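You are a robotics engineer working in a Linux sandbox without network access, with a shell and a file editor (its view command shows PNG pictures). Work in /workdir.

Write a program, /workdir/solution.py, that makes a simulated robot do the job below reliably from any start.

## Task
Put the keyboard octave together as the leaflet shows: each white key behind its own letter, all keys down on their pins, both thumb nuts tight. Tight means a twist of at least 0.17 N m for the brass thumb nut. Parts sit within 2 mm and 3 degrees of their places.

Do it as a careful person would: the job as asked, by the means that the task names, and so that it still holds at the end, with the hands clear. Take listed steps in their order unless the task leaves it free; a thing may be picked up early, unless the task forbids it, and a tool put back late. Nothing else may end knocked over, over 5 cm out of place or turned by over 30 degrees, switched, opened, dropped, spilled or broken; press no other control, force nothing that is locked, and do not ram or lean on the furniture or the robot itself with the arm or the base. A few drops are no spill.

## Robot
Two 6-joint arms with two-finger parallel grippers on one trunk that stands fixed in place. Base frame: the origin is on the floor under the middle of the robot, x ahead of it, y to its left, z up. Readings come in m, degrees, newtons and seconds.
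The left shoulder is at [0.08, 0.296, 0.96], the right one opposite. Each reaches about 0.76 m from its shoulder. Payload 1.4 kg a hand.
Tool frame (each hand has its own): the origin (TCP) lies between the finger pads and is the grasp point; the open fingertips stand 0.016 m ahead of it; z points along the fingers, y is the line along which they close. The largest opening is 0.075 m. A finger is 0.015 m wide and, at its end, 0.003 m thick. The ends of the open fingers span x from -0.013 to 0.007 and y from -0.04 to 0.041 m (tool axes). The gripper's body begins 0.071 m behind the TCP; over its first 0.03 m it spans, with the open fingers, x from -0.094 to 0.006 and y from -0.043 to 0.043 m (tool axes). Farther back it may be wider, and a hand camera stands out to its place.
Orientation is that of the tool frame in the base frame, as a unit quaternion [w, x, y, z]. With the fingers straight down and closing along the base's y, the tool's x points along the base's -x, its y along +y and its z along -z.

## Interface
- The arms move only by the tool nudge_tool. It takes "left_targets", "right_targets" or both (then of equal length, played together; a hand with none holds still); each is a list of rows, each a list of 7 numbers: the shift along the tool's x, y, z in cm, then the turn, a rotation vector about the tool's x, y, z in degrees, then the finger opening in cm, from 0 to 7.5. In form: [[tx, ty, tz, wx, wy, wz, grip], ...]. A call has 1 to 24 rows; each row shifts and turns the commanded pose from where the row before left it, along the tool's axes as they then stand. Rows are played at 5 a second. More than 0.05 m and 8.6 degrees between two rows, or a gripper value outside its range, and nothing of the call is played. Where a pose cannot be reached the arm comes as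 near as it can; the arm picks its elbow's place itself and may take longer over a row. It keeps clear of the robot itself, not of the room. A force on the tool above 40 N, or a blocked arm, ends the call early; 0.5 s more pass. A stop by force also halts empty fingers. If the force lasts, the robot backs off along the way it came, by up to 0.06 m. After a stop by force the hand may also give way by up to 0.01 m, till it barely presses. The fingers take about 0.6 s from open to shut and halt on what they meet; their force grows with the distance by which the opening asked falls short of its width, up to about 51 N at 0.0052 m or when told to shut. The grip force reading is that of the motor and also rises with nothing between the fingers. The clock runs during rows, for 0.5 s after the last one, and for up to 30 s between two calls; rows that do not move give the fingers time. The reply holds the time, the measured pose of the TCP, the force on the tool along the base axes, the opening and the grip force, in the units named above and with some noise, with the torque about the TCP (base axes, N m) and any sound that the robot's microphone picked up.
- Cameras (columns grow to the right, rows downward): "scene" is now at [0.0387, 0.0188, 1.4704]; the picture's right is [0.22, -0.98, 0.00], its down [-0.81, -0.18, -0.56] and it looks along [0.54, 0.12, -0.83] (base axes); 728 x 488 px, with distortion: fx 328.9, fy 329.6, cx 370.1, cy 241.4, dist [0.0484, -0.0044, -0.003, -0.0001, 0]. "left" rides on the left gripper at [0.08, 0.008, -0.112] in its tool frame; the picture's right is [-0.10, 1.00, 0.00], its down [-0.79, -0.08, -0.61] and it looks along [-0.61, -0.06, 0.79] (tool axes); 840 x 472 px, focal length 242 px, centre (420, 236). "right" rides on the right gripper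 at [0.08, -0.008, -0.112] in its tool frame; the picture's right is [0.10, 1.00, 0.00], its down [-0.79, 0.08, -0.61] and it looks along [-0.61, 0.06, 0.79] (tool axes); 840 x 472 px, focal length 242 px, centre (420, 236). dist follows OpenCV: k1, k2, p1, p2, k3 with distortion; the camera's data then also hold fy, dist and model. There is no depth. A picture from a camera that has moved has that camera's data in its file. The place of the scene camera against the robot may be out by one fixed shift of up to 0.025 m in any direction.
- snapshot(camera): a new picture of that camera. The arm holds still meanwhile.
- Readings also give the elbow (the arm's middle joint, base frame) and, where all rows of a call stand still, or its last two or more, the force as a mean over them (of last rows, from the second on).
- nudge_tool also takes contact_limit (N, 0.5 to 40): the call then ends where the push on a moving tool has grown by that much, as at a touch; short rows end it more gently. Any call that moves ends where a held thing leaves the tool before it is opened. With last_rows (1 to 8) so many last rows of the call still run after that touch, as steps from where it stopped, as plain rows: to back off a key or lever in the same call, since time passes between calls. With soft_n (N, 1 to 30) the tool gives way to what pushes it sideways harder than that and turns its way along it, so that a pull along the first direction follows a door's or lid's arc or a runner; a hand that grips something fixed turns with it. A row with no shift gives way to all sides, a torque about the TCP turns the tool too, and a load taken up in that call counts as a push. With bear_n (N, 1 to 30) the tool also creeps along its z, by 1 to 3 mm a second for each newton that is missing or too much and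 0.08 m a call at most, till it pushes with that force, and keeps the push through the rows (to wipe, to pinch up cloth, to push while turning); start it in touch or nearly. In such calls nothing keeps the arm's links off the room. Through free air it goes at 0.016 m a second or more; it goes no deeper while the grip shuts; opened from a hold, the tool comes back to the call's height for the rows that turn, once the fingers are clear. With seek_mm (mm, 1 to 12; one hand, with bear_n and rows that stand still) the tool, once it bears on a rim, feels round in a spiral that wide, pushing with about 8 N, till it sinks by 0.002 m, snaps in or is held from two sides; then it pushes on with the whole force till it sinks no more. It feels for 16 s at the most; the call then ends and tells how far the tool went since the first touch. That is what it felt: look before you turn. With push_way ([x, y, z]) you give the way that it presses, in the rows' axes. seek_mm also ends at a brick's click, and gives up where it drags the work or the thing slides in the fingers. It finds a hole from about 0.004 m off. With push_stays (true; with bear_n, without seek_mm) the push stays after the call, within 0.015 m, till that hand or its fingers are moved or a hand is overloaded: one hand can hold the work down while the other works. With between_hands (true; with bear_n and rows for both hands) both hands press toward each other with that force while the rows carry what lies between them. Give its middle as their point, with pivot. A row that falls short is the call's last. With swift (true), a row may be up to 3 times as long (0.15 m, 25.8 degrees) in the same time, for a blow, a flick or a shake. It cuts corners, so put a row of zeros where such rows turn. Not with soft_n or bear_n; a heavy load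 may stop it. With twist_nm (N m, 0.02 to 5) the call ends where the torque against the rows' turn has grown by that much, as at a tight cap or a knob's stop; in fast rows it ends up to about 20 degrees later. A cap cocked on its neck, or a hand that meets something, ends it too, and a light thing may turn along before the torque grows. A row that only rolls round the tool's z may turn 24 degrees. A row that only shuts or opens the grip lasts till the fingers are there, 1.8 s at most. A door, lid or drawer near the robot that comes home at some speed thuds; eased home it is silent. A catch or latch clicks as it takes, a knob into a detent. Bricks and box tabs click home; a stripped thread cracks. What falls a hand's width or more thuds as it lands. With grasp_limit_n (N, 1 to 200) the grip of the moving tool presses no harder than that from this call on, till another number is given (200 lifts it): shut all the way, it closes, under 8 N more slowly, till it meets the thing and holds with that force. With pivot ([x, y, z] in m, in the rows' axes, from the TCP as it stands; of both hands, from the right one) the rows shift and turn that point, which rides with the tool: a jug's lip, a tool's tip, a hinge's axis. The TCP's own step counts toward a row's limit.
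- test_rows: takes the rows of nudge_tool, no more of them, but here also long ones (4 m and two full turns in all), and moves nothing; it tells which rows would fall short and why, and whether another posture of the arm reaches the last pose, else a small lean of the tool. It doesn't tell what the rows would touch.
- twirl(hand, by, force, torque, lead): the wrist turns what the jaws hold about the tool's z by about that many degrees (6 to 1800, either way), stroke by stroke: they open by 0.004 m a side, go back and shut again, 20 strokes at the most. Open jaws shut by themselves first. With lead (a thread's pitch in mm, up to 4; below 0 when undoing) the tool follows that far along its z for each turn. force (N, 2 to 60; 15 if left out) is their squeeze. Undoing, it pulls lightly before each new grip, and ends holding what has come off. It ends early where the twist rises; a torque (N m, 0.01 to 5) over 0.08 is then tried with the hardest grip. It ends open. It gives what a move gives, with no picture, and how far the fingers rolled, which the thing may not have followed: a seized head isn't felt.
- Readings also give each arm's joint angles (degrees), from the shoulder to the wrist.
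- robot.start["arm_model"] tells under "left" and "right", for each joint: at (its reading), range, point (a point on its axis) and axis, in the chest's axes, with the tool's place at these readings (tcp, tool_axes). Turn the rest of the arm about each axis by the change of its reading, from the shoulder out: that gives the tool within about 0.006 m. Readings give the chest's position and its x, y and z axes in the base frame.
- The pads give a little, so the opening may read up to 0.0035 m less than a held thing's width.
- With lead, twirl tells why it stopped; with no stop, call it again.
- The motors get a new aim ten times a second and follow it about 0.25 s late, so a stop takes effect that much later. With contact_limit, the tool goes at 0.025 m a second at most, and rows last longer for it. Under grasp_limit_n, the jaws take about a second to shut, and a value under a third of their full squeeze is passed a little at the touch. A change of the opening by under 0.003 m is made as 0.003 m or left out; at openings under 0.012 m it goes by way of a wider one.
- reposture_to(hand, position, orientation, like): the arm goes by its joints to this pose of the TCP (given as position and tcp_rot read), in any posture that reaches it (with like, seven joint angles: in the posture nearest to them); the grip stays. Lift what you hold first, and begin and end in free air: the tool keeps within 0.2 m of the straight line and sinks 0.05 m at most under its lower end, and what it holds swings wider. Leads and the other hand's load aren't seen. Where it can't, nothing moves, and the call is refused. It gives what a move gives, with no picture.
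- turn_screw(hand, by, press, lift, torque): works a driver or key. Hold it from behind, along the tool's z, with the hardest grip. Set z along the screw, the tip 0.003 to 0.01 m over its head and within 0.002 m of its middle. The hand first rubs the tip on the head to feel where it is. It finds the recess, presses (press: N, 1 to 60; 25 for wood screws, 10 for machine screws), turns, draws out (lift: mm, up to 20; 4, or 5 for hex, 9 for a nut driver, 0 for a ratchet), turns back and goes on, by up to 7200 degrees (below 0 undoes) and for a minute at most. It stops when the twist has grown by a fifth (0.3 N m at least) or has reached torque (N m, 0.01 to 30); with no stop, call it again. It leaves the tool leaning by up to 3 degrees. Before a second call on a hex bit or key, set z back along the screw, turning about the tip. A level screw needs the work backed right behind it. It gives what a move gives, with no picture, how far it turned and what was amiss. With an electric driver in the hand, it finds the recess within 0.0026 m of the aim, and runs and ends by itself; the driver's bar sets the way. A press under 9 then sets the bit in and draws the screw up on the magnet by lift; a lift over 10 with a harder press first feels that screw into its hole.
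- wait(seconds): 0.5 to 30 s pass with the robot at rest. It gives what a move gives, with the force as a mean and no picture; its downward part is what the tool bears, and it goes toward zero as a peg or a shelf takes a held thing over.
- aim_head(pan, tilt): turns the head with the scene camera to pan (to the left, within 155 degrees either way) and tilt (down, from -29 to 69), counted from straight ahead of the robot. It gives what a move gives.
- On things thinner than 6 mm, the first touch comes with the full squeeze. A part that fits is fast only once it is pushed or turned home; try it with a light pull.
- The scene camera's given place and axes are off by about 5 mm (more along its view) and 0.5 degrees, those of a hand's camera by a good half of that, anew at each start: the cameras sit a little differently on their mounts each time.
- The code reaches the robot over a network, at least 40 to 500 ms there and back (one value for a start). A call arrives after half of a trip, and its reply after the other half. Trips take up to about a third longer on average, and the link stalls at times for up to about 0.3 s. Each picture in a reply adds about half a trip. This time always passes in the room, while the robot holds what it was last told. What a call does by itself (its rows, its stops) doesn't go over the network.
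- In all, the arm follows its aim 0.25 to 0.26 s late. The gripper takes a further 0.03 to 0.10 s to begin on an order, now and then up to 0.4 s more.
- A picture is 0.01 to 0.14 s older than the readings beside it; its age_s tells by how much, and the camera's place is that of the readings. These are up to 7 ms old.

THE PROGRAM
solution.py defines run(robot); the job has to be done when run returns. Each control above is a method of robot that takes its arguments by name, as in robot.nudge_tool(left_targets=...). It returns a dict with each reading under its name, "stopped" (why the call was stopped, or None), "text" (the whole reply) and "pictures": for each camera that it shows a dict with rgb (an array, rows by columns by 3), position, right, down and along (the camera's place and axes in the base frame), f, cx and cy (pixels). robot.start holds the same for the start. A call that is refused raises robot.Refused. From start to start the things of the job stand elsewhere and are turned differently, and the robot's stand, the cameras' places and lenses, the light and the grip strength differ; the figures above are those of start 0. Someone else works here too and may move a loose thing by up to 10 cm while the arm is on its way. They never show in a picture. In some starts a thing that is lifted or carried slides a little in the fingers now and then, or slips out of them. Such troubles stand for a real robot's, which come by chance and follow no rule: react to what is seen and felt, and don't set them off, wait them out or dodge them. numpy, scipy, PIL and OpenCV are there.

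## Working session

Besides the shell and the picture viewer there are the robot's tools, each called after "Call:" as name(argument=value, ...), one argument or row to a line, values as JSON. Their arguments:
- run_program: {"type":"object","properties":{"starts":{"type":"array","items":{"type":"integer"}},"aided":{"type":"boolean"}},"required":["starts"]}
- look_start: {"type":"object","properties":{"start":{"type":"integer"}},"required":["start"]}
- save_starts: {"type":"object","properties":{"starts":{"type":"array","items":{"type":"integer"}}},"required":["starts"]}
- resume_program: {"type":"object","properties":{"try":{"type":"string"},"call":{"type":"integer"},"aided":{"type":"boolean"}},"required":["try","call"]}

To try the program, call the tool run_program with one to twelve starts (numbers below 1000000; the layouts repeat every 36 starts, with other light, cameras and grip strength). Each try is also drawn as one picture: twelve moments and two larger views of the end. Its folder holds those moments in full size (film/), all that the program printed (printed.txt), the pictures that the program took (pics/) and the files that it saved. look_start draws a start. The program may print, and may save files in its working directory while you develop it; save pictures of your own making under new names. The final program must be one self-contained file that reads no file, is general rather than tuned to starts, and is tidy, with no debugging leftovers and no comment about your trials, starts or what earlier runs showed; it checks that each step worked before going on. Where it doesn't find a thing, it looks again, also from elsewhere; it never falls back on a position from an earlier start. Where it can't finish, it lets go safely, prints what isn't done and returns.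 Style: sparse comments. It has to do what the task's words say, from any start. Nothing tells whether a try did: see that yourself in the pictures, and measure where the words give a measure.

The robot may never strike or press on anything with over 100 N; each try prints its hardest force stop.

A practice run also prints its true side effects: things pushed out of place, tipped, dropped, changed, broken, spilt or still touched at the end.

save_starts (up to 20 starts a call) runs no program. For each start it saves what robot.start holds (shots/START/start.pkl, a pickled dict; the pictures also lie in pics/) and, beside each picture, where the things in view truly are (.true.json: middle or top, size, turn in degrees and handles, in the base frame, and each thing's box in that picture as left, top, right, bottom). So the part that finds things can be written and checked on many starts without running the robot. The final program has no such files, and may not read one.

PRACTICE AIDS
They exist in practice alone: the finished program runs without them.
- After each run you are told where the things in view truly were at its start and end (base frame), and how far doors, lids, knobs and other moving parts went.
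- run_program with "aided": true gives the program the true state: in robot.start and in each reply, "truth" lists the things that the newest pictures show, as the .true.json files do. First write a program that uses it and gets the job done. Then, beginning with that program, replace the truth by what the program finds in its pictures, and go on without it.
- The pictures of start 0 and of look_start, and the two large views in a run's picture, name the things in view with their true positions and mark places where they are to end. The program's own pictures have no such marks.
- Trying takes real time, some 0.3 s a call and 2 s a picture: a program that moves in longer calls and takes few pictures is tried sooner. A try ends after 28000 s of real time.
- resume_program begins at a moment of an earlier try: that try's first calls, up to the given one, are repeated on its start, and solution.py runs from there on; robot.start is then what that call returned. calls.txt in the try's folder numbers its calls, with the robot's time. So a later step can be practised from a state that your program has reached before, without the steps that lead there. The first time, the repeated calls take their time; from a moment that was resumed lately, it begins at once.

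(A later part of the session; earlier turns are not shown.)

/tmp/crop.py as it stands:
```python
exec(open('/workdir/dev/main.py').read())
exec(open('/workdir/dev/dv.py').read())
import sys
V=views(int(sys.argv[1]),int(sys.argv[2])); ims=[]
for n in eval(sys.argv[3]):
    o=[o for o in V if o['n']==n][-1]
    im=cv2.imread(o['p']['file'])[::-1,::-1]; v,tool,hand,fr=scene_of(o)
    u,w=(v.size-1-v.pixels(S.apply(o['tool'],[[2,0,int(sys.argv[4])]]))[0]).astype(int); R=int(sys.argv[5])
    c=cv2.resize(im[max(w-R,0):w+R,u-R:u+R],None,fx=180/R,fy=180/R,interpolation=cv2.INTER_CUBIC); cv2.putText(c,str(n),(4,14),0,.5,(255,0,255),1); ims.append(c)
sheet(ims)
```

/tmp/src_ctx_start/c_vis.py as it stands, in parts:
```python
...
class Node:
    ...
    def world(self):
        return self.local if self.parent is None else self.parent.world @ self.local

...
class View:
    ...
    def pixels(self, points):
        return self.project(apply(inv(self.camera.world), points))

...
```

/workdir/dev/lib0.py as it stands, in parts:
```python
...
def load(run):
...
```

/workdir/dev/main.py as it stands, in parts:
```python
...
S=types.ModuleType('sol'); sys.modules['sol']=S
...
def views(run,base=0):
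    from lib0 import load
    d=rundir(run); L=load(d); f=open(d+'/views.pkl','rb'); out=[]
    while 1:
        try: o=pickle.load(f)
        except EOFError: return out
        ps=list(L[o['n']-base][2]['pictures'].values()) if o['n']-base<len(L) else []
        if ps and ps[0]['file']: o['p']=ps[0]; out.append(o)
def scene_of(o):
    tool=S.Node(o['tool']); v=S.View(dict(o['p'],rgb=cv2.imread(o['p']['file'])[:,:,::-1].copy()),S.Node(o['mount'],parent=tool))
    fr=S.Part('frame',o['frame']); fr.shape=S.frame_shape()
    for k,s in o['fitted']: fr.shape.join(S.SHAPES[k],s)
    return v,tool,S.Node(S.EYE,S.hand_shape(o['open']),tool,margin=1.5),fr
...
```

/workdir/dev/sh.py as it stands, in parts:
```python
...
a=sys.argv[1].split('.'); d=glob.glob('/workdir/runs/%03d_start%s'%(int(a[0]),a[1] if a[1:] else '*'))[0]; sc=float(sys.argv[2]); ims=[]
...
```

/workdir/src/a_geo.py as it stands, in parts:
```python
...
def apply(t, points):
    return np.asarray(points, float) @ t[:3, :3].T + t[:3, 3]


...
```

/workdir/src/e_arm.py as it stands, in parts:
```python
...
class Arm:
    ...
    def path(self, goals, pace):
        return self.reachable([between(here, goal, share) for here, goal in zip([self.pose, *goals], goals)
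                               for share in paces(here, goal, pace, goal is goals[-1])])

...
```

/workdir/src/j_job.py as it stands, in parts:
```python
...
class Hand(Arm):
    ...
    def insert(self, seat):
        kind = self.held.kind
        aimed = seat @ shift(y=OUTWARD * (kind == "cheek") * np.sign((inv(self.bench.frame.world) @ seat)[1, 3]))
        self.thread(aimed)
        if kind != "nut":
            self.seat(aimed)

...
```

```bash
cd /workdir; ls runs/031_start11 | grep -v '^d0\|^d1\|^d2\|^ck' | head -20; grep -l 'leaves\|left the\|slip' runs/0[23]*/trace.txt; for f in runs/0[23]*/trace.txt; do grep -H -B3 -m1 'STOPPED.*\(left\|slip\|leav\|out of\)' $f | cut -c1-230; done; cat dev/lib0.py; cat src/d_kin.py | head -60
```

```text
calls.txt
film
film.png
log.pkl
pics
printed.txt
solution.py
trace.txt
views.pkl
runs/025_start0/trace.txt
runs/028_start4/trace.txt
runs/030_start2/trace.txt
runs/030_start4/trace.txt
runs/031_start11/trace.txt
runs/031_start14/trace.txt
runs/025_start0/trace.txt- 912 1499    sight=  fr 0.90
runs/025_start0/trace.txt- 912 1499   inspect= [ 0.01  0.05 -0.5   0.09 -0.11  0.  ] 1.00
runs/025_start0/trace.txt- 916 1505   z -0.45 open 22.8 real 46 [-0.08 -0.04  0.03]
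runs/025_start0/trace.txt: 918 1512   STOPPED stopped in row 7 (left hand): the held thing left the tool; the commanded pose is now the measured one
runs/026_start0/trace.txt- 920 1508   sight=  fr 0.92
runs/026_start0/trace.txt- 920 1508  inspect= [ 0.08 -0.02 -0.02  0.09 -0.24  0.  ] 1.00
runs/026_start0/trace.txt- 924 1513  grabbed 100.02036967247881 [-1.   -0.12  1.36] 22.4 51.3
runs/026_start0/trace.txt: 925 1515  STOPPED stopped in row 6 (left hand): the torque grew by the amount asked; the commanded pose is now the measured one
runs/027_start0/trace.txt- 831 1368   stroke= [ 0.94  0.81 -0.12  0.1  -0.28 -0.49] tq -0.05 open 39.9
runs/027_start0/trace.txt- 833 1378   stroke= [ 1.21  0.27 -0.14  0.05 -0.06  0.25] tq 0.05 open 22.8
runs/027_start0/trace.txt- 835 1383   stroke= [ 0.46  0.78 -0.57 -0.   -0.33 -0.43] tq -0.08 open 39.5
runs/027_start0/trace.txt: 837 1386    STOPPED stopped in row 5 (left hand): the torque grew by the amount asked; the commanded pose is now the measured one
runs/028_start4/trace.txt- 203  381  carry A(478,300,-4)0.00 left cost 0.5 tilt 20 at [-25.   0.   4.] -> None
runs/028_start4/trace.txt- 205  386    locate= 1.00/96 fix [ 0.48 -0.18 -1.15] yaw -4.4
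runs/028_start4/trace.txt- 207  388    locate= 1.00/101 fix [ 0.61 -0.06 -1.01] yaw -4.5
runs/028_start4/trace.txt: 210  395    STOPPED stopped in row 5 (left hand): the held thing left the tool; the commanded pose is now the measured one
runs/030_start1/trace.txt-1470 2295   stroke= [-1.2  -1.07  1.68 -0.22  0.17 -0.23] tq -0.05 open 39.8
runs/030_start1/trace.txt-1473 2305   stroke= [ 1.18  0.41  0.98  0.09 -0.47  0.66] tq 0.05 open 22.6
runs/030_start1/trace.txt-1475 2310   stroke= [-1.09  0.2   1.5  -0.07  0.02 -0.28] tq -0.13 open 39.8
runs/030_start1/trace.txt:1479 2319    STOPPED stopped in row 19 (left hand): the torque grew by the amount asked; the commanded pose is now the measured one
runs/030_start10/trace.txt-1086 1796   stroke= [ 0.46  1.03  4.71 -0.3  -0.16 -0.34] tq -0.06 open 40.3
runs/030_start10/trace.txt-1091 1809   stroke= [ 0.3  -1.85 -2.74 -0.3   0.07 -0.23] tq 0.00 open 22.4
runs/030_start10/trace.txt-1093 1815   stroke= [ 0.65  1.51  2.36 -0.17 -0.07 -0.16] tq -0.07 open 40.3
runs/030_start10/trace.txt:1098 1827    STOPPED stopped in row 20 (left hand): the torque grew by the amount asked; the commanded pose is now the measured one
runs/030_start2/trace.txt- 897 1870   stroke= [ 2.35 -4.65  8.79 -1.01 -0.32  0.05] tq -0.06 open 39.9
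runs/030_start2/trace.txt- 898 1870    sight=  fr 0.89
runs/030_start2/trace.txt- 898 1870   inspect= [-0.08  0.06 -1.32 -0.04  0.61 -0.  ] 0.98
runs/030_start2/trace.txt: 903 1880    STOPPED stopped in row 6 (left hand): the held thing left the tool; the commanded pose is now the measured one
runs/030_start4/trace.txt- 251  446  carry B(307,410,0)0.00 left cost 0.5 tilt 20 at [-25.   0.   4.] -> None
runs/030_start4/trace.txt- 253  451    locate= 0.98/93 fix [1.37 1.58 0.23] yaw -0.2
runs/030_start4/trace.txt- 255  454    locate= 0.99/103 fix [ 1.15  2.09 -0.3 ] yaw -0.3
runs/030_start4/trace.txt: 258  460    STOPPED stopped in row 6 (left hand): the held thing left the tool; the commanded pose is now the measured one
runs/030_start8/trace.txt-1288 2268   stroke= [-0.39  1.    0.95 -0.06  0.27 -0.31] tq -0.04 open 40.5
runs/030_start8/trace.txt-1291 2278   stroke= [-0.25  0.11  0.6   0.14 -0.17  1.08] tq 0.07 open 22.3
runs/030_start8/trace.txt-1293 2283   stroke= [-0.13  0.68  1.27 -0.19  0.22 -0.13] tq -0.01 open 40.3
runs/030_start8/trace.txt:1296 2289    STOPPED stopped in row 5 (left hand): the torque grew by the amount asked; the commanded pose is now the measured one
runs/030_start9/trace.txt- 849 1474   stroke= [-3.01  0.4   2.65 -0.38  0.12 -0.24] tq 0.04 open 40.3
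runs/030_start9/trace.txt- 850 1474    sight=  fr 0.92
runs/030_start9/trace.txt- 850 1474   inspect= [ 0.02  0.02 -0.01 -0.01  0.01  0.  ] 0.94
runs/030_start9/trace.txt: 855 1484    STOPPED stopped in row 5 (left hand): the torque grew by the amount asked; the commanded pose is now the measured one
runs/031_start11/trace.txt- 293  500    locate= 0.96/145 fix [-1.1  -1.01  0.04] yaw -12.2
runs/031_start11/trace.txt- 300  510   pick= open 11.0 score 0.93 in hand [-0.5   0.05  0.45  0.07  0.07  0.03]
runs/031_start11/trace.txt- 300  510   thread A
runs/031_start11/trace.txt: 301  514    STOPPED stopped in row 10 (left hand): the held thing left the tool; the commanded pose is now the measured one
runs/031_start13/trace.txt- 997 1775   stroke= [ 0.4  -1.91  3.33 -0.45 -0.11 -0.18] tq -0.08 open 39.8
runs/031_start13/trace.txt-1001 1785   stroke= [ 1.39  0.06  0.63 -0.22 -0.44  0.72] tq 0.12 open 22.1
runs/031_start13/trace.txt-1003 1792   stroke= [ 0.2  -1.95  3.97 -0.52  0.05 -0.28] tq -0.08 open 40.2
runs/031_start13/trace.txt:1008 1800    STOPPED stopped in row 5 (left hand): the torque grew by the amount asked; the commanded pose is now the measured one
runs/031_start14/trace.txt- 902 1742   stroke= [ 0.42  0.1   0.3  -0.   -0.12 -0.3 ] tq -0.07 open 40.2
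runs/031_start14/trace.txt- 904 1750   stroke= [ 0.74 -1.29  0.82 -0.43 -0.49  0.64] tq 0.04 open 22.7
runs/031_start14/trace.txt- 906 1756   stroke= [-0.4   0.3   0.28  0.1  -0.05 -0.27] tq -0.07 open 39.7
runs/031_start14/trace.txt: 908 1760    STOPPED stopped in row 5 (left hand): the torque grew by the amount asked; the commanded pose is now the measured one
runs/031_start15/trace.txt- 747 1448   stroke= [-0.46  0.68  0.01  0.11  0.09 -0.37] tq -0.06 open 39.6
runs/031_start15/trace.txt- 749 1456   stroke= [ 0.77 -0.46  0.59  0.03 -0.43  0.71] tq 0.08 open 22.8
runs/031_start15/trace.txt- 751 1463   stroke= [ 0.04  0.41  0.31  0.    0.02 -0.36] tq -0.08 open 39.6
runs/031_start15/trace.txt: 753 1468    STOPPED stopped in row 16 (left hand): the torque grew by the amount asked; the commanded pose is now the measured one
runs/031_start16/trace.txt- 984 1625   stroke= [ 0.09  0.74 -1.31  0.12  0.01 -0.12] tq -0.04 open 39.7
runs/031_start16/trace.txt- 987 1635   stroke= [ 0.44 -0.93 -0.25 -0.48 -0.17  1.2 ] tq 0.11 open 22.6
runs/031_start16/trace.txt- 989 1641   stroke= [-0.13  1.72 -1.35  0.29  0.23 -0.05] tq -0.07 open 39.7
runs/031_start16/trace.txt: 991 1644    STOPPED stopped in row 3 (left hand): the torque grew by the amount asked; the commanded pose is now the measured one
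runs/031_start17/trace.txt-1059 1750   stroke= [-1.01 -3.72  5.06 -0.79  0.21 -0.46] tq -0.06 open 39.6
runs/031_start17/trace.txt-1064 1763   stroke= [-1.28  1.03 -3.52 -0.35  0.21  0.56] tq 0.07 open 22.4
runs/031_start17/trace.txt-1066 1768   stroke= [ -2.23 -10.16   8.82  -1.7    0.51  -0.13] tq -0.06 open 39.6
runs/031_start17/trace.txt:1071 1781    STOPPED stopped in row 19 (left hand): the torque grew by the amount asked; the commanded pose is now the measured one
runs/031_start18/trace.txt- 908 1576   stroke= [-1.23 -3.23  3.91 -0.52  0.2  -0.41] tq -0.06 open 39.8
runs/031_start18/trace.txt- 912 1588   stroke= [ 0.83  0.23 -1.08 -0.44 -0.35  0.43] tq 0.01 open 22.8
runs/031_start18/trace.txt- 914 1594   stroke= [-0.35 -2.41  3.25 -0.55  0.12 -0.38] tq -0.08 open 39.8
runs/031_start18/trace.txt: 918 1602    STOPPED stopped in row 11 (left hand): the torque grew by the amount asked; the commanded pose is now the measured one
runs/031_start19/trace.txt-1376 2259   stroke= [-0.11  1.04  5.16 -0.05  0.15 -0.01] tq -0.03 open 40.5
runs/031_start19/trace.txt-1377 2259    sight=  fr 0.89
runs/031_start19/trace.txt-1377 2259   inspect= [-0.02 -0.02  0.23 -0.03  0.46  0.  ] 0.99
runs/031_start19/trace.txt:1383 2272    STOPPED stopped in row 10 (left hand): the torque grew by the amount asked; the commanded pose is now the measured one
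runs/031_start20/trace.txt- 880 1457   stroke= [-1.12 -2.13  0.01 -0.25  0.19 -0.4 ] tq -0.03 open 39.6
runs/031_start20/trace.txt- 883 1467   stroke= [ 1.12  1.45 -0.65  0.34 -0.48  0.62] tq 0.04 open 22.8
runs/031_start20/trace.txt- 885 1472   stroke= [-0.49 -1.57 -1.56 -0.05  0.22 -0.51] tq -0.03 open 39.6
runs/031_start20/trace.txt: 887 1480    STOPPED stopped in row 15 (left hand): the torque grew by the amount asked; the commanded pose is now the measured one
runs/031_start21/trace.txt- 955 1707   stroke= [ 1.26 -3.27  5.3  -0.81 -0.67 -0.21] tq -0.04 open 40.1
runs/031_start21/trace.txt- 956 1707    sight=  fr 0.91
runs/031_start21/trace.txt- 956 1707   inspect= [-0.02  0.01 -0.02 -0.04  0.01  0.  ] 1.00
runs/031_start21/trace.txt: 962 1719    STOPPED stopped in row 6 (left hand): the torque grew by the amount asked; the commanded pose is now the measured one
import numpy as np, time, pickle, os
from scipy.spatial.transform import Rotation as Rot
def q2R(q): return Rot.from_quat([q[1],q[2],q[3],q[0]]).as_matrix()
def R2q(R):
    q=Rot.from_matrix(R).as_quat(); return [q[3],q[0],q[1],q[2]]
def rv(v): return Rot.from_rotvec(v).as_matrix()
def logR(R): return Rot.from_matrix(R).as_rotvec()
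def Rz(a): return rv([0,0,np.radians(a)])
def Ry(a): return rv([0,np.radians(a),0])
def Rx(a): return rv([np.radians(a),0,0])
DOWN=np.diag([-1.,1,-1])
def ori(yaw,tilt): return Rz(yaw)@Ry(-tilt)@DOWN
J=[0,1,3,4,5,6]
class Kin:
    def __init__(s,m,chest):
        s.at=np.array(m['at'])[J]; s.rng=np.array(m['range'])[J]
        s.pt=np.array(m['point'])[J]+chest; s.ax=np.array(m['axis'],float)[J]; s.ax/=np.linalg.norm(s.ax,axis=1)[:,None]
        s.tcp=np.array(m['tcp'])+chest
        u,_,vt=np.linalg.svd(np.array(m['tool_axes']).T); s.R=u@vt
    def fk(s,q,jac=False):
        R=np.eye(3);t=np.zeros(3);A=[];P=[]
        for i in range(6):
            A.append(R@s.ax[i]);P.append(R@s.pt[i]+t)
            r=rv(s.ax[i]*np.radians(q[i]-s.at[i])); t=t+R@(s.pt[i]-r@s.pt[i]); R=R@r
        p=R@s.tcp+t
        if jac:
            A=np.array(A);P=np.array(P)
            return p,R@s.R,np.vstack([np.cross(A,p-P).T,A.T])
        return p,R@s.R
    def ik(s,p,R,q0=None):
        q=np.array(s.at if q0 is None else q0,float)
        for i in range(60):
            pp,RR,Jm=s.fk(q,True)
            e=np.r_[p-pp,0.2*logR(R@RR.T)]; Jm[3:]*=0.2
            if np.linalg.norm(e)<1e-5: break
            d=np.linalg.solve(Jm.T@Jm+1e-5*np.eye(6),Jm.T@e); d*=min(1,0.4/np.abs(d).max())
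            q=np.clip(q+np.degrees(d),s.rng[:,0],s.rng[:,1])
        return q,np.linalg.norm(e)
class Arm:
    def __init__(s,robot,h):
        s.r=robot;s.h=h;st=robot.start
        s.kin=Kin(st['arm_model'][h],np.array(st['chest position'])) if 'arm_model' in st else None
        s.read(st); s.cp=s.p.copy(); s.cR=s.R.copy(); s.g=s.open*100
    def read(s,r):
        h=s.h; s.last=r
        s.p=np.array(r[h+'_position']); s.R=q2R(r[h+'_tcp_rot']); s.open=r[h+'_opening']; s.f=np.array(r[h+'_force']); s.q=np.array(r[h+'_joint angles'])[J]
    def rows(s,p,R,g=None,step=0.03,astep=7,n=None):
        if g is not None: s.g=g
        g=min(7.5,s.g)
        w=logR(s.cR.T@R); d=p-s.cp
        if n is None: n=int(max(1,np.ceil(np.linalg.norm(d)/step),np.ceil(np.degrees(np.linalg.norm(w))/astep)))
        out=[]
        for i in range(n):
            out.append([*(100*s.cR.T@d/n),*np.degrees(w/n),g]); s.cR=s.cR@rv(w/n)
        s.cp=np.array(p,float); s.cR=R.copy()
        return [[float(x) for x in r] for r in out]
    def go(s,p,R,g=None,step=0.03,still=0,n=None,**kw):
        rows=s.rows(np.array(p,float),R,g,step,n=n)+[[0,0,0,0,0,0,float(min(7.5,s.g))]]*still
        for i in range(0,len(rows),24):
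            t=time.time()
            r=s.r.nudge_tool(**{s.h+'_targets':rows[i:i+24]},**kw); s.read(r); s.dt=time.time()-t
            if r['stopped']: print('STOP',r['stopped']); break
        return r
    def rep(s,tag=''):
        print(tag,s.h,'t',s.last['t'],'cmd',s.cp.round(4),'err mm',((s.p-s.cp)*1000).round(1),'deg',np.degrees(logR(s.R@s.cR.T)).round(2),'F',s.f,'q',s.q,'open',s.open,'pics',list(s.last.get('pictures',{})),'dt %.1f'%s.dt)
class Log:
    def __init__(s,robot):
        s.robot=robot; s.start=robot.start; s.Refused=robot.Refused; s.f=open('log.pkl','wb'); s.tag=''; s.put('start',{},robot.start)
    def put(s,name,kw,r):
        d={k:v for k,v in r.items() if k!='pictures'}
        d['pictures']={c:{k:v for k,v in p.items() if k!='rgb'} for c,p in r.get('pictures',{}).items()}
        pickle.dump((name,kw,d,s.tag),s.f); s.f.flush()
    def __getattr__(s,name):
        fn=getattr(s.robot,name)
        def call(**kw):
            r=fn(**kw); s.put(name,kw,r); return r
        return call
def load(run):
    import glob,cv2
    d=glob.glob('/workdir/runs/%03d_*'%run)[0] if isinstance(run,int) else run
    f=open(d+'/log.pkl','rb'); out=[]
    while True:
        try: out.append(pickle.load(f))
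        except Exception: break
    files={c:sorted(glob.glob(d+'/pics/*_%s.png'%c),key=lambda x:int(os.path.basename(x).split('_')[0])) for c in('left','right','scene')}
    for e in out:
        for c,p in e[2]['pictures'].items():
            p['file']=files[c].pop(0) if files[c] else None
    return out


# ---------------------------------------------------------------- arms

JOINTS = [0, 1, 3, 4, 5, 6]
STRETCHED = 18.0


def grip_axes(yaw=0.0, tilt=0.0):
    """Fingers down, leaning forward by tilt, with the camera behind them."""
    return turn(z=yaw) @ turn(y=180.0 - tilt)


def read_pose(position, quaternion):
    return pose(np.array(position) * 1000, Rotation.from_quat(np.roll(quaternion, -1)).as_matrix())


def camera_pose(picture):
    axes = Rotation.from_matrix(np.array([picture["right"], picture["down"], picture["along"]]).T)
    return pose(np.array(picture["position"]) * 1000, axes.as_matrix())


class Chain:
    """The kinematics of one arm. Joint angles are in degrees."""

    def __init__(self, model, chest):
        self.at, self.range = np.array(model["at"])[JOINTS], np.array(model["range"])[JOINTS]
        self.points = apply(chest, np.array(model["point"])[JOINTS] * 1000)
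        self.axes = unit(np.array(model["axis"], float)[JOINTS]) @ chest[:3, :3].T
        self.tool = chest @ pose(np.array(model["tcp"]) * 1000,
                                 Rotation.from_matrix(np.array(model["tool_axes"]).T).as_matrix())
        self.points[4] += self.axes[4] * ((self.points[5] - self.points[4]) @ self.axes[4])

    def links(self, q):
        """The tool's pose, with the point and the axis of each joint."""
        t, points, axes = np.eye(4), np.empty((6, 3)), np.empty((6, 3))
        for i, angle in enumerate(np.radians(q - self.at)):
            points[i], axes[i] = t[:3, :3] @ self.points[i] + t[:3, 3], t[:3, :3] @ self.axes[i]
            r = rot(self.axes[i] * angle)
            t = t @ pose(self.points[i] - r @ self.points[i], r)
        return t @ self.tool, points, axes

    def forward(self, q):
        return self.links(q)[0]

    def rates(self, q, point=None):
        """Shift of a point on the tool and turn of the tool, both per degree of each joint."""
        t, points, axes = self.links(q)
        arms = (t[:3, 3] if point is None else point) - points
        return np.vstack([np.cross(axes, arms).T, axes.T]) * np.pi / 180

    def guess(self, goals):
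        """Joint angles for many poses in closed form, with the elbow up. They are nan out of reach."""
        home, base = self.points, self.points[0]
        way = (goals @ np.r_[apply(inv(self.tool), home[4]), 1])[:, :3] - base
        radial, home_radial = unit(way * [1, 1, 0]), unit((home[4] - base) * [1, 1, 0])
        flat = lambda v, r: (v * r).sum(-1) + 1j * v[..., 2]
        about = lambda i, angles: Rotation.from_rotvec(np.outer(np.nan_to_num(angles), self.axes[i])).as_matrix()
        upper, fore = flat(home[2] - home[1], home_radial), flat(home[3] - home[2], home_radial)
        pitch = np.exp(1j * np.angle(flat(goals[:, :3, 2], radial) / flat(self.tool[:3, 2], home_radial)))
```

```bash
cd /workdir; for f in runs/028_start4 runs/030_start4 runs/031_start11 runs/031_start14; do echo == $f; grep -B6 -A8 'held thing left' $f/trace.txt | grep -v stroke | grep -B6 -A8 'held thing left' | cut -c1-260 | tail -22; done; cat > /tmp/q.py <<'E'
import sys; sys.path.insert(0,'/workdir/dev')
from lib0 import *
import glob
for d in ['028_start4','030_start4','031_start11','031_start14']:
    L=load('/workdir/runs/'+d)
    for i,(n,kw,r,t) in enumerate(L):
        if r.get('stopped') and 'left the tool' in r['stopped'] and 'twist_nm' not in kw:
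            print(d,i); 
            for j in range(i-4,i+1):
                rr=L[j][2]; print('  ',L[j][0],len(L[j][1].get('left_targets',[])),rr.get('t'),rr.get('left_position'),rr.get('left_opening'))
            print(r['text'][:600])
E
python /tmp/q.py
```

```text
== runs/028_start4
 203  381   sight=  fr 0.92
 203  381  inspect= [ 0.01  0.02  0.17 -0.1  -0.04  0.18] 1.00
 203  381  checkpoint 203 12
 203  381  carry A(478,300,-4)0.00 left cost 0.5 tilt 20 at [-25.   0.   4.] -> None
 205  386    locate= 1.00/96 fix [ 0.48 -0.18 -1.15] yaw -4.4
 207  388    locate= 1.00/101 fix [ 0.61 -0.06 -1.01] yaw -4.5
 210  395    STOPPED stopped in row 5 (left hand): the held thing left the tool; the commanded pose is now the measured one
 211  396   pick RAISED Stopped('the left arm stopped (stopped in row 5 (left hand): the held thing left the tool; the commanded pose is now the measured one)')
 211  396  carry RAISED Stopped('the left arm stopped (stopped in row 5 (left hand): the held thing left the tool; the commanded pose is now the measured one)')
 216  407  survey= frame [427.7  133.22  -0.11] 0.88 B(307,410,0)0.00 A(477,299,-1)0.00 black(361,-42,-2)0.54 black(308,-86,-2)0.43 black(372,-239,-12)0.40 black(300,-125,-1)0.38 black(264,-166,-2)0.37 rail(284,98,103)0.35 cheek(570,-181,105)0.51 cheek(563,123
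 216  407  carry A(477,299,-1)0.00 left cost 0.5 tilt 20 at [-25.   0.   4.] -> None
 218  422    locate= 1.00/124 fix [ 0.55 -1.21 -1.5 ] yaw -4.2
 220  424    locate= 1.00/101 fix [ 0.79 -0.43 -1.3 ] yaw -4.3
 230  439   pick= open 11.2 score 0.98 in hand [ 0.68 -0.02  1.41  0.01 -0.53  0.03]
 230  439   thread A
 232  444    sight= [-1.24  0.68 36.63  0.07  0.15  0.32] fr 0.92 held 0.95 [ 0.7   1.43 -0.56]
 234  447    sight= [ 1.5  -0.68 27.78 -0.03 -0.09 -0.11] fr 0.92 held 0.95 [ 0.52  1.49 -0.4 ]
== runs/030_start4
 251  446   sight=  fr 0.91
 251  446  inspect= [ 0.02 -0.05  0.01  0.04  0.04 -0.12] 0.98
 251  446  checkpoint 251 11
 251  446  carry B(307,410,0)0.00 left cost 0.5 tilt 20 at [-25.   0.   4.] -> None
 253  451    locate= 0.98/93 fix [1.37 1.58 0.23] yaw -0.2
 255  454    locate= 0.99/103 fix [ 1.15  2.09 -0.3 ] yaw -0.3
 258  460    STOPPED stopped in row 6 (left hand): the held thing left the tool; the commanded pose is now the measured one
 259  461   pick RAISED Stopped('the left arm stopped (stopped in row 6 (left hand): the held thing left the tool; the commanded pose is now the measured one)')
 259  461  carry RAISED Stopped('the left arm stopped (stopped in row 6 (left hand): the held thing left the tool; the commanded pose is now the measured one)')
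 263  470  survey= frame [427.98 133.05  -0.09] 0.88 B(320,423,7)0.00 black(361,-42,-2)0.53 black(308,-86,-2)0.39 black(264,-166,-2)0.37 black(300,-124,-2)0.37 black(372,-239,-12)0.35 rail(284,98,103)0.35 cheek(570,-181,105)0.48 cheek(563,123,85)0.32 nut(416,-
 263  470  carry B(320,423,7)0.00 left cost 0.6 tilt 28 at [-23.   0.   4.] -> None
 265  484    locate= 0.99/91 fix [ 1.05  2.07 -0.46] yaw 7.4
 267  486    locate= 0.99/99 fix [ 1.02  2.41 -0.56] yaw 7.4
 271  492   pick= open 11.8 score 0.96 in hand [-0.41 -0.03  1.01  0.07 -0.08  0.07]
 271  492   thread B
 273  498    sight= [ 2.12 -2.33 42.2  -0.31 -0.51  0.06] fr 0.93 held 0.97 [-0.54  1.1  -0.04]
 277  504    sight= [ 1.27  0.54 26.73  0.29 -0.29  0.11] fr 0.94 held 0.98 [-0.45  1.07 -0.09]
== runs/031_start11
 289  493  checkpoint 289 12
 289  493  carry A(660,110,-14)0.00 left cost 2.0 tilt 42 at [-20.   0.   4.] -> None
 291  498    locate= 1.00/88 fix [-0.63 -0.96  0.77] yaw -12.2
 293  500    locate= 0.96/145 fix [-1.1  -1.01  0.04] yaw -12.2
 300  510   pick= open 11.0 score 0.93 in hand [-0.5   0.05  0.45  0.07  0.07  0.03]
 300  510   thread A
 301  514    STOPPED stopped in row 10 (left hand): the held thing left the tool; the commanded pose is now the measured one
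 302  515   thread RAISED Stopped('the left arm stopped (stopped in row 10 (left hand): the held thing left the tool; the commanded pose is now the measured one)')
 302  515  carry RAISED Stopped('the left arm stopped (stopped in row 10 (left hand): the held thing left the tool; the commanded pose is now the measured one)')
 312  554  survey= frame [457.66 -47.87   2.5 ] 0.88 B(459,231,-3)0.00 black(460,-302,3)0.37 black(457,-252,2)0.36 black(570,-337,-1)0.34 black(487,-422,-8)0.34 black(457,-219,0)0.28 rail(374,-313,89)0.56 cheek(616,-211,0)0.49 cheek(666,-272,175)0.34 nut(547,-
 312  554  scan ['A']
 322  591  scan= B(459,231,-3)0.00 black(460,-302,3)0.37 black(457,-252,2)0.36 black(570,-337,-1)0.34 black(487,-422,-8)0.34 black(457,-219,0)0.28 rail(374,-313,89)0.56 cheek(616,-211,0)0.49 cheek(666,-272,175)0.34 nut(547,-276,0)0.59 nut(619,-377,0)0.55 A(808
 331  632  survey= frame [457.72 -47.83   2.49] 0.88 B(460,231,-3)0.00 black(460,-302,2)0.38 black(457,-252,2)0.34 black(487,-422,-7)0.33 black(570,-336,-2)0.32 black(457,-219,0)0.30 rail(374,-313,89)0.59 cheek(616,-212,0)0.46 cheek(666,-272,175)0.37 nut(547,-
 331  632  scan ['A']
 350  709  scan= B(460,231,-3)0.00 black(460,-302,2)0.38 black(457,-252,2)0.34 black(487,-422,-7)0.33 black(570,-336,-2)0.32 black(457,-219,0)0.30 rail(374,-313,89)0.59 cheek(616,-212,0)0.46 cheek(666,-272,175)0.37 nut(547,-277,0)0.59 nut(619,-377,0)0.40
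 359  751  survey= frame [457.67 -47.86   2.58] 0.86 B(459,231,-3)0.00 black(460,-302,3)0.38 black(457,-252,2)0.36 black(570,-336,-1)0.34 black(487,-422,-8)0.32 black(457,-219,0)0.31 rail(374,-313,89)0.56 cheek(616,-211,0)0.48 cheek(666,-272,175)0.36 nut(547,-
 359  751  scan ['A']
== runs/031_start14
 915 1771  tighten= real 3127
 918 1778  survey= frame [457.71  25.37  -0.82] 0.86 nut(708,-230,0)0.49 missing []
 918 1778  checkpoint 918 1
 918 1778  carry nut(708,-230,0)0.49 right cost 1.7 tilt 42 at [-1.  0.  4.] -> None
 921 1787    locate= 1.00/55 fix [-0.5   2.39 -0.8 ] yaw -0.6
 923 1790    locate= 0.98/56 fix [ 0.17  4.18 -1.26] yaw -0.6
 931 1804    STOPPED stopped in row 7 (right hand): the held thing left the tool; the commanded pose is now the measured one
 932 1805   pick RAISED Stopped('the right arm stopped (stopped in row 7 (right hand): the held thing left the tool; the commanded pose is now the measured one)')
 932 1805  carry RAISED Stopped('the right arm stopped (stopped in row 7 (right hand): the held thing left the tool; the commanded pose is now the measured one)')
 937 1818  survey= frame [457.71  25.36  -0.81] 0.86 nut(710,-216,0)0.14 missing []
 937 1818  carry nut(710,-216,0)0.14 right cost 2.1 tilt 36 at [-2.  0.  4.] -> None
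 940 1826    locate= 0.74/53 fix [-12.04   0.48   1.23] yaw 0.6
 940 1826   pick RAISED Trouble("the right arm can't reach along its way")
 940 1826  carry RAISED Trouble("the right arm can't reach along its way")
 945 1840  survey= frame [457.71  25.36  -0.82] 0.87 nut(709,-216,1)0.14 missing []
 945 1840  carry nut(709,-216,1)0.14 right cost 2.1 tilt 47 at [-0.  0.  4.] -> None
 948 1849    locate= 0.69/55 fix [-4.39 -0.6   0.16] yaw 1.0
028_start4 210
   nudge_tool 5 388.5 [0.5249, 0.2838, 0.7875] 0.0316
   snapshot 0 None None None
   nudge_tool 9 391.6 [0.5248, 0.2831, 0.7589] 0.0316
   nudge_tool 3 393.2 [0.5247, 0.2833, 0.7589] 0.0112
   nudge_tool 7 395.3 [0.5234, 0.2835, 0.786] 0.0
t: 395.3
left_position: [0.5234, 0.2835, 0.786]
left_tcp_rot: [0.16, 0.038, 0.986, -0.005]
left_force: [0.5, 0.4, -0.2]
left_moment: [0.01, -0.02, -0.04]
left_opening: 0.0
left_grip_force: 38.7
left_joint angles: [2.0, 45.1, 0.0, 86.7, 29.8, 89.4, -2.3]
left_elbow: [0.267, 0.293, 1.146]
right_position: [0.1241, -0.6022, 1.0039]
right_tcp_rot: [0.083, 0.624, 0.774, -0.067]
right_force: [0.0, -1.7, 0.5]
right_moment: [0.03, -0.03, 0.0]
right_opening: 0.075
right_grip_force: 0.1
right_joint angles: [-78.0, 6.6, 0.0, 91.3, 69.9, 89.9, -0.3]
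right_elbow: [0.0699, -0.3492, 1.2218]
left joints allow 
030_start4 258
   nudge_tool 6 453.6 [0.3545, 0.3923, 0.786] 0.0329
   snapshot 0 None None None
   nudge_tool 8 456.5 [0.3541, 0.3912, 0.758] 0.0329
   nudge_tool 3 458.0 [0.3542, 0.3914, 0.7581] 0.0118
   nudge_tool 7 460.3 [0.3578, 0.3924, 0.7914] 0.0
t: 460.3
left_position: [0.3578, 0.3924, 0.7914]
left_tcp_rot: [0.166, 0.001, 0.986, 0.001]
left_force: [-0.3, 0.2, -0.6]
left_moment: [0.02, 0.01, -0.03]
left_opening: 0.0
left_grip_force: 39.4
left_joint angles: [-17.9, 17.2, 0.0, 131.7, 12.8, 84.2, -17.2]
left_elbow: [0.1528, 0.33, 1.212]
right_position: [0.1227, -0.6021, 1.0036]
right_tcp_rot: [0.082, 0.625, 0.774, -0.066]
right_force: [-0.9, -1.1, 0.0]
right_moment: [0.0, 0.02, 0.01]
right_opening: 0.075
right_grip_force: 0.0
right_joint angles: [-78.3, 6.6, 0.0, 91.4, 69.9, 90.0, -0.4]
right_elbow: [0.0701, -0.349, 1.222]
left joints all
031_start11 301
   nudge_tool 3 506.4 [0.6831, 0.1296, 0.7607] 0.0317
   nudge_tool 3 507.9 [0.6831, 0.1292, 0.7608] 0.011
   nudge_tool 7 510.0 [0.6812, 0.1294, 0.7877] 0.011
   snapshot 0 None None None
   nudge_tool 22 513.7 [0.5786, -0.0248, 0.8518] 0.0
t: 513.7
left_position: [0.5786, -0.0248, 0.8518]
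left_tcp_rot: [0.357, 0.0, 0.932, -0.068]
left_force: [1.7, -0.6, -0.7]
left_moment: [0.0, 0.02, 0.01]
left_opening: 0.0
left_grip_force: 44.1
left_joint angles: [34.4, 55.9, 0.0, 58.7, 25.2, 105.7, 28.6]
left_elbow: [0.2571, 0.165, 1.1081]
right_position: [0.1238, -0.5993, 1.0062]
right_tcp_rot: [0.086, 0.624, 0.773, -0.069]
right_force: [-0.3, 1.4, -0.4]
right_moment: [0.02, 0.03, -0.02]
right_opening: 0.0624
right_grip_force: 0.1
right_joint angles: [-78.0, 5.6, 0.0, 92.0, 69.8, 90.0, -0.1]
right_elbow: [0.0701, -0.345, 1.2232]
left joints a
031_start14 931
   nudge_tool 0 1797.1 [0.1235, 0.6, 1.0061] 0.0402
   nudge_tool 0 1798.4 [0.1235, 0.6, 1.0061] 0.0402
   nudge_tool 0 1799.7 [0.1235, 0.6, 1.0061] 0.0402
   nudge_tool 0 1801.3 [0.1234, 0.6, 1.0061] 0.0402
   nudge_tool 0 1804.0 [0.1235, 0.6001, 1.0061] 0.0402
t: 1804.0
left_position: [0.1235, 0.6001, 1.0061]
left_tcp_rot: [0.084, -0.626, 0.772, 0.07]
left_force: [-0.4, -0.3, 0.3]
left_moment: [-0.03, 0.01, -0.01]
left_opening: 0.0402
left_grip_force: 0.0
left_joint angles: [-78.0, 5.8, 0.0, 91.7, 69.9, 90.1, 0.1]
left_elbow: [0.0701, 0.3458, 1.2229]
right_position: [0.681, -0.235, 0.785]
right_tcp_rot: [0.352, 0.046, 0.935, 0.007]
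right_force: [0.5, -0.4, 0.3]
right_moment: [0.04, 0.0, -0.01]
right_opening: 0.0
right_grip_force: 37.6
right_joint angles: [6.7, 65.0, 0.0, 56.5, 17.6, 95.6, 10.3]
right_elbow: [0.3171, -0.27, 1.072]
right joints allow 
```

```bash
cd /workdir; cat dev/crop.py dev/sh.py; ls runs/031_start14 | grep 'locate' | tail -12; cat > /tmp/q.py <<'E'
import sys; sys.path.insert(0,'/workdir/dev')
from main import *
V=[o for o in views('31.14') if o['n']>931]
ims=[]
for o in V[:8]:
    v,tool,hand,fr=scene_of(o)
    k,w=o['loose'][0]
    uv=v.pixels(S.apply(w,[(0,0,10)]))[0].astype(int); print(o['n'],o['what'],uv,np.linalg.norm(v.camera.world[:3,3]-w[:3,3]))
    im=cv2.copyMakeBorder(v.rgb,60,60,60,60,0)[uv[1]+20:uv[1]+100,uv[0]+20:uv[0]+100]
    ims.append(cv2.resize(im[::-1,::-1,::-1],None,fx=5,fy=5,interpolation=cv2.INTER_CUBIC))
while len(ims)<8: ims.append(ims[0]*0)
cv2.imwrite('/tmp/a.png',np.vstack([np.hstack(ims[:4]),np.hstack(ims[4:])]))
E
python /tmp/q.py
```

```text
"""crop.py run:call:x:y[:half] ... crops round a table point"""
exec(open('/workdir/dev/main.py').read())
from lib0 import load
ims=[]
for spec in sys.argv[1:]:
    run,n,x,y,*h=spec.split(':'); L=load(rundir(run)); n=int(n); h=float(h[0]) if h else 120
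    while not any(p['file'] for p in L[n][2].get('pictures',{}).values()): n-=1
    cam,p=[(k,p) for k,p in L[n][2]['pictures'].items() if p['file']][0]
    im=cv2.imread(p['file']); v=S.View(dict(p,rgb=im[:,:,::-1].copy()),S.Node(S.camera_pose(p)))
    c=v.pixels(np.array([[float(x),float(y),750.]]))[0]; r=h*p['f']/np.linalg.norm(np.array(p['position'])*1000-[float(x),float(y),750])
    M=np.array([[240/r,0,320-c[0]*240/r],[0,240/r,240-c[1]*240/r]]); o=cv2.warpAffine(im,M,(640,480),flags=cv2.INTER_CUBIC)
    if cam!='scene': o=o[::-1,::-1].copy()
    cv2.putText(o,'%s %d %s'%(run,n,cam),(4,16),0,.6,(255,0,255),2); ims.append(o)
ims+=[ims[0]*0]*(len(ims)%2 if len(ims)>1 else 0)
cv2.imwrite('/tmp/a.png',np.vstack([np.hstack(ims[i:i+2]) for i in range(0,len(ims),2)]))
import sys,glob,cv2,numpy as np
exec(open('/workdir/dev/dv.py').read())
a=sys.argv[1].split('.'); d=glob.glob('/workdir/runs/%03d_start%s'%(int(a[0]),a[1] if a[1:] else '*'))[0]; sc=float(sys.argv[2]); ims=[]
for a in sys.argv[3:]:
    for f in sorted(glob.glob(d+'/'+a)):
        if f.endswith('json'): continue
        im=cv2.imread(f)
        if '/pics/' in f and 'scene' not in f: im=im[::-1,::-1].copy()
        im=cv2.resize(im,None,fx=sc,fy=sc,interpolation=cv2.INTER_AREA if sc<1 else cv2.INTER_CUBIC); cv2.putText(im,os.path.basename(f)[:-4],(4,14),0,.5,(255,0,255),1); ims.append(im)
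sheet(ims)
d0950_locate.jpg
d0960_locate.jpg
d0962_locate.jpg
d0975_locate.jpg
d0983_locate.jpg
d0985_locate.jpg
d0996_locate.jpg
d0998_locate.jpg
d1010_locate.jpg
d1012_locate.jpg
d1023_locate.jpg
d1025_locate.jpg
940 locate [422 162] 182.01038829338296
940 pick [422 162] 182.01038829338296
948 locate [427 154] 168.30069348908594
950 locate [427 177] 166.12030535279695
960 locate [423 167] 175.8159449011996
962 locate [422 171] 160.6814361799095
975 locate [420 171] 183.11365500228553
975 pick [420 171] 183.11365500228553
```

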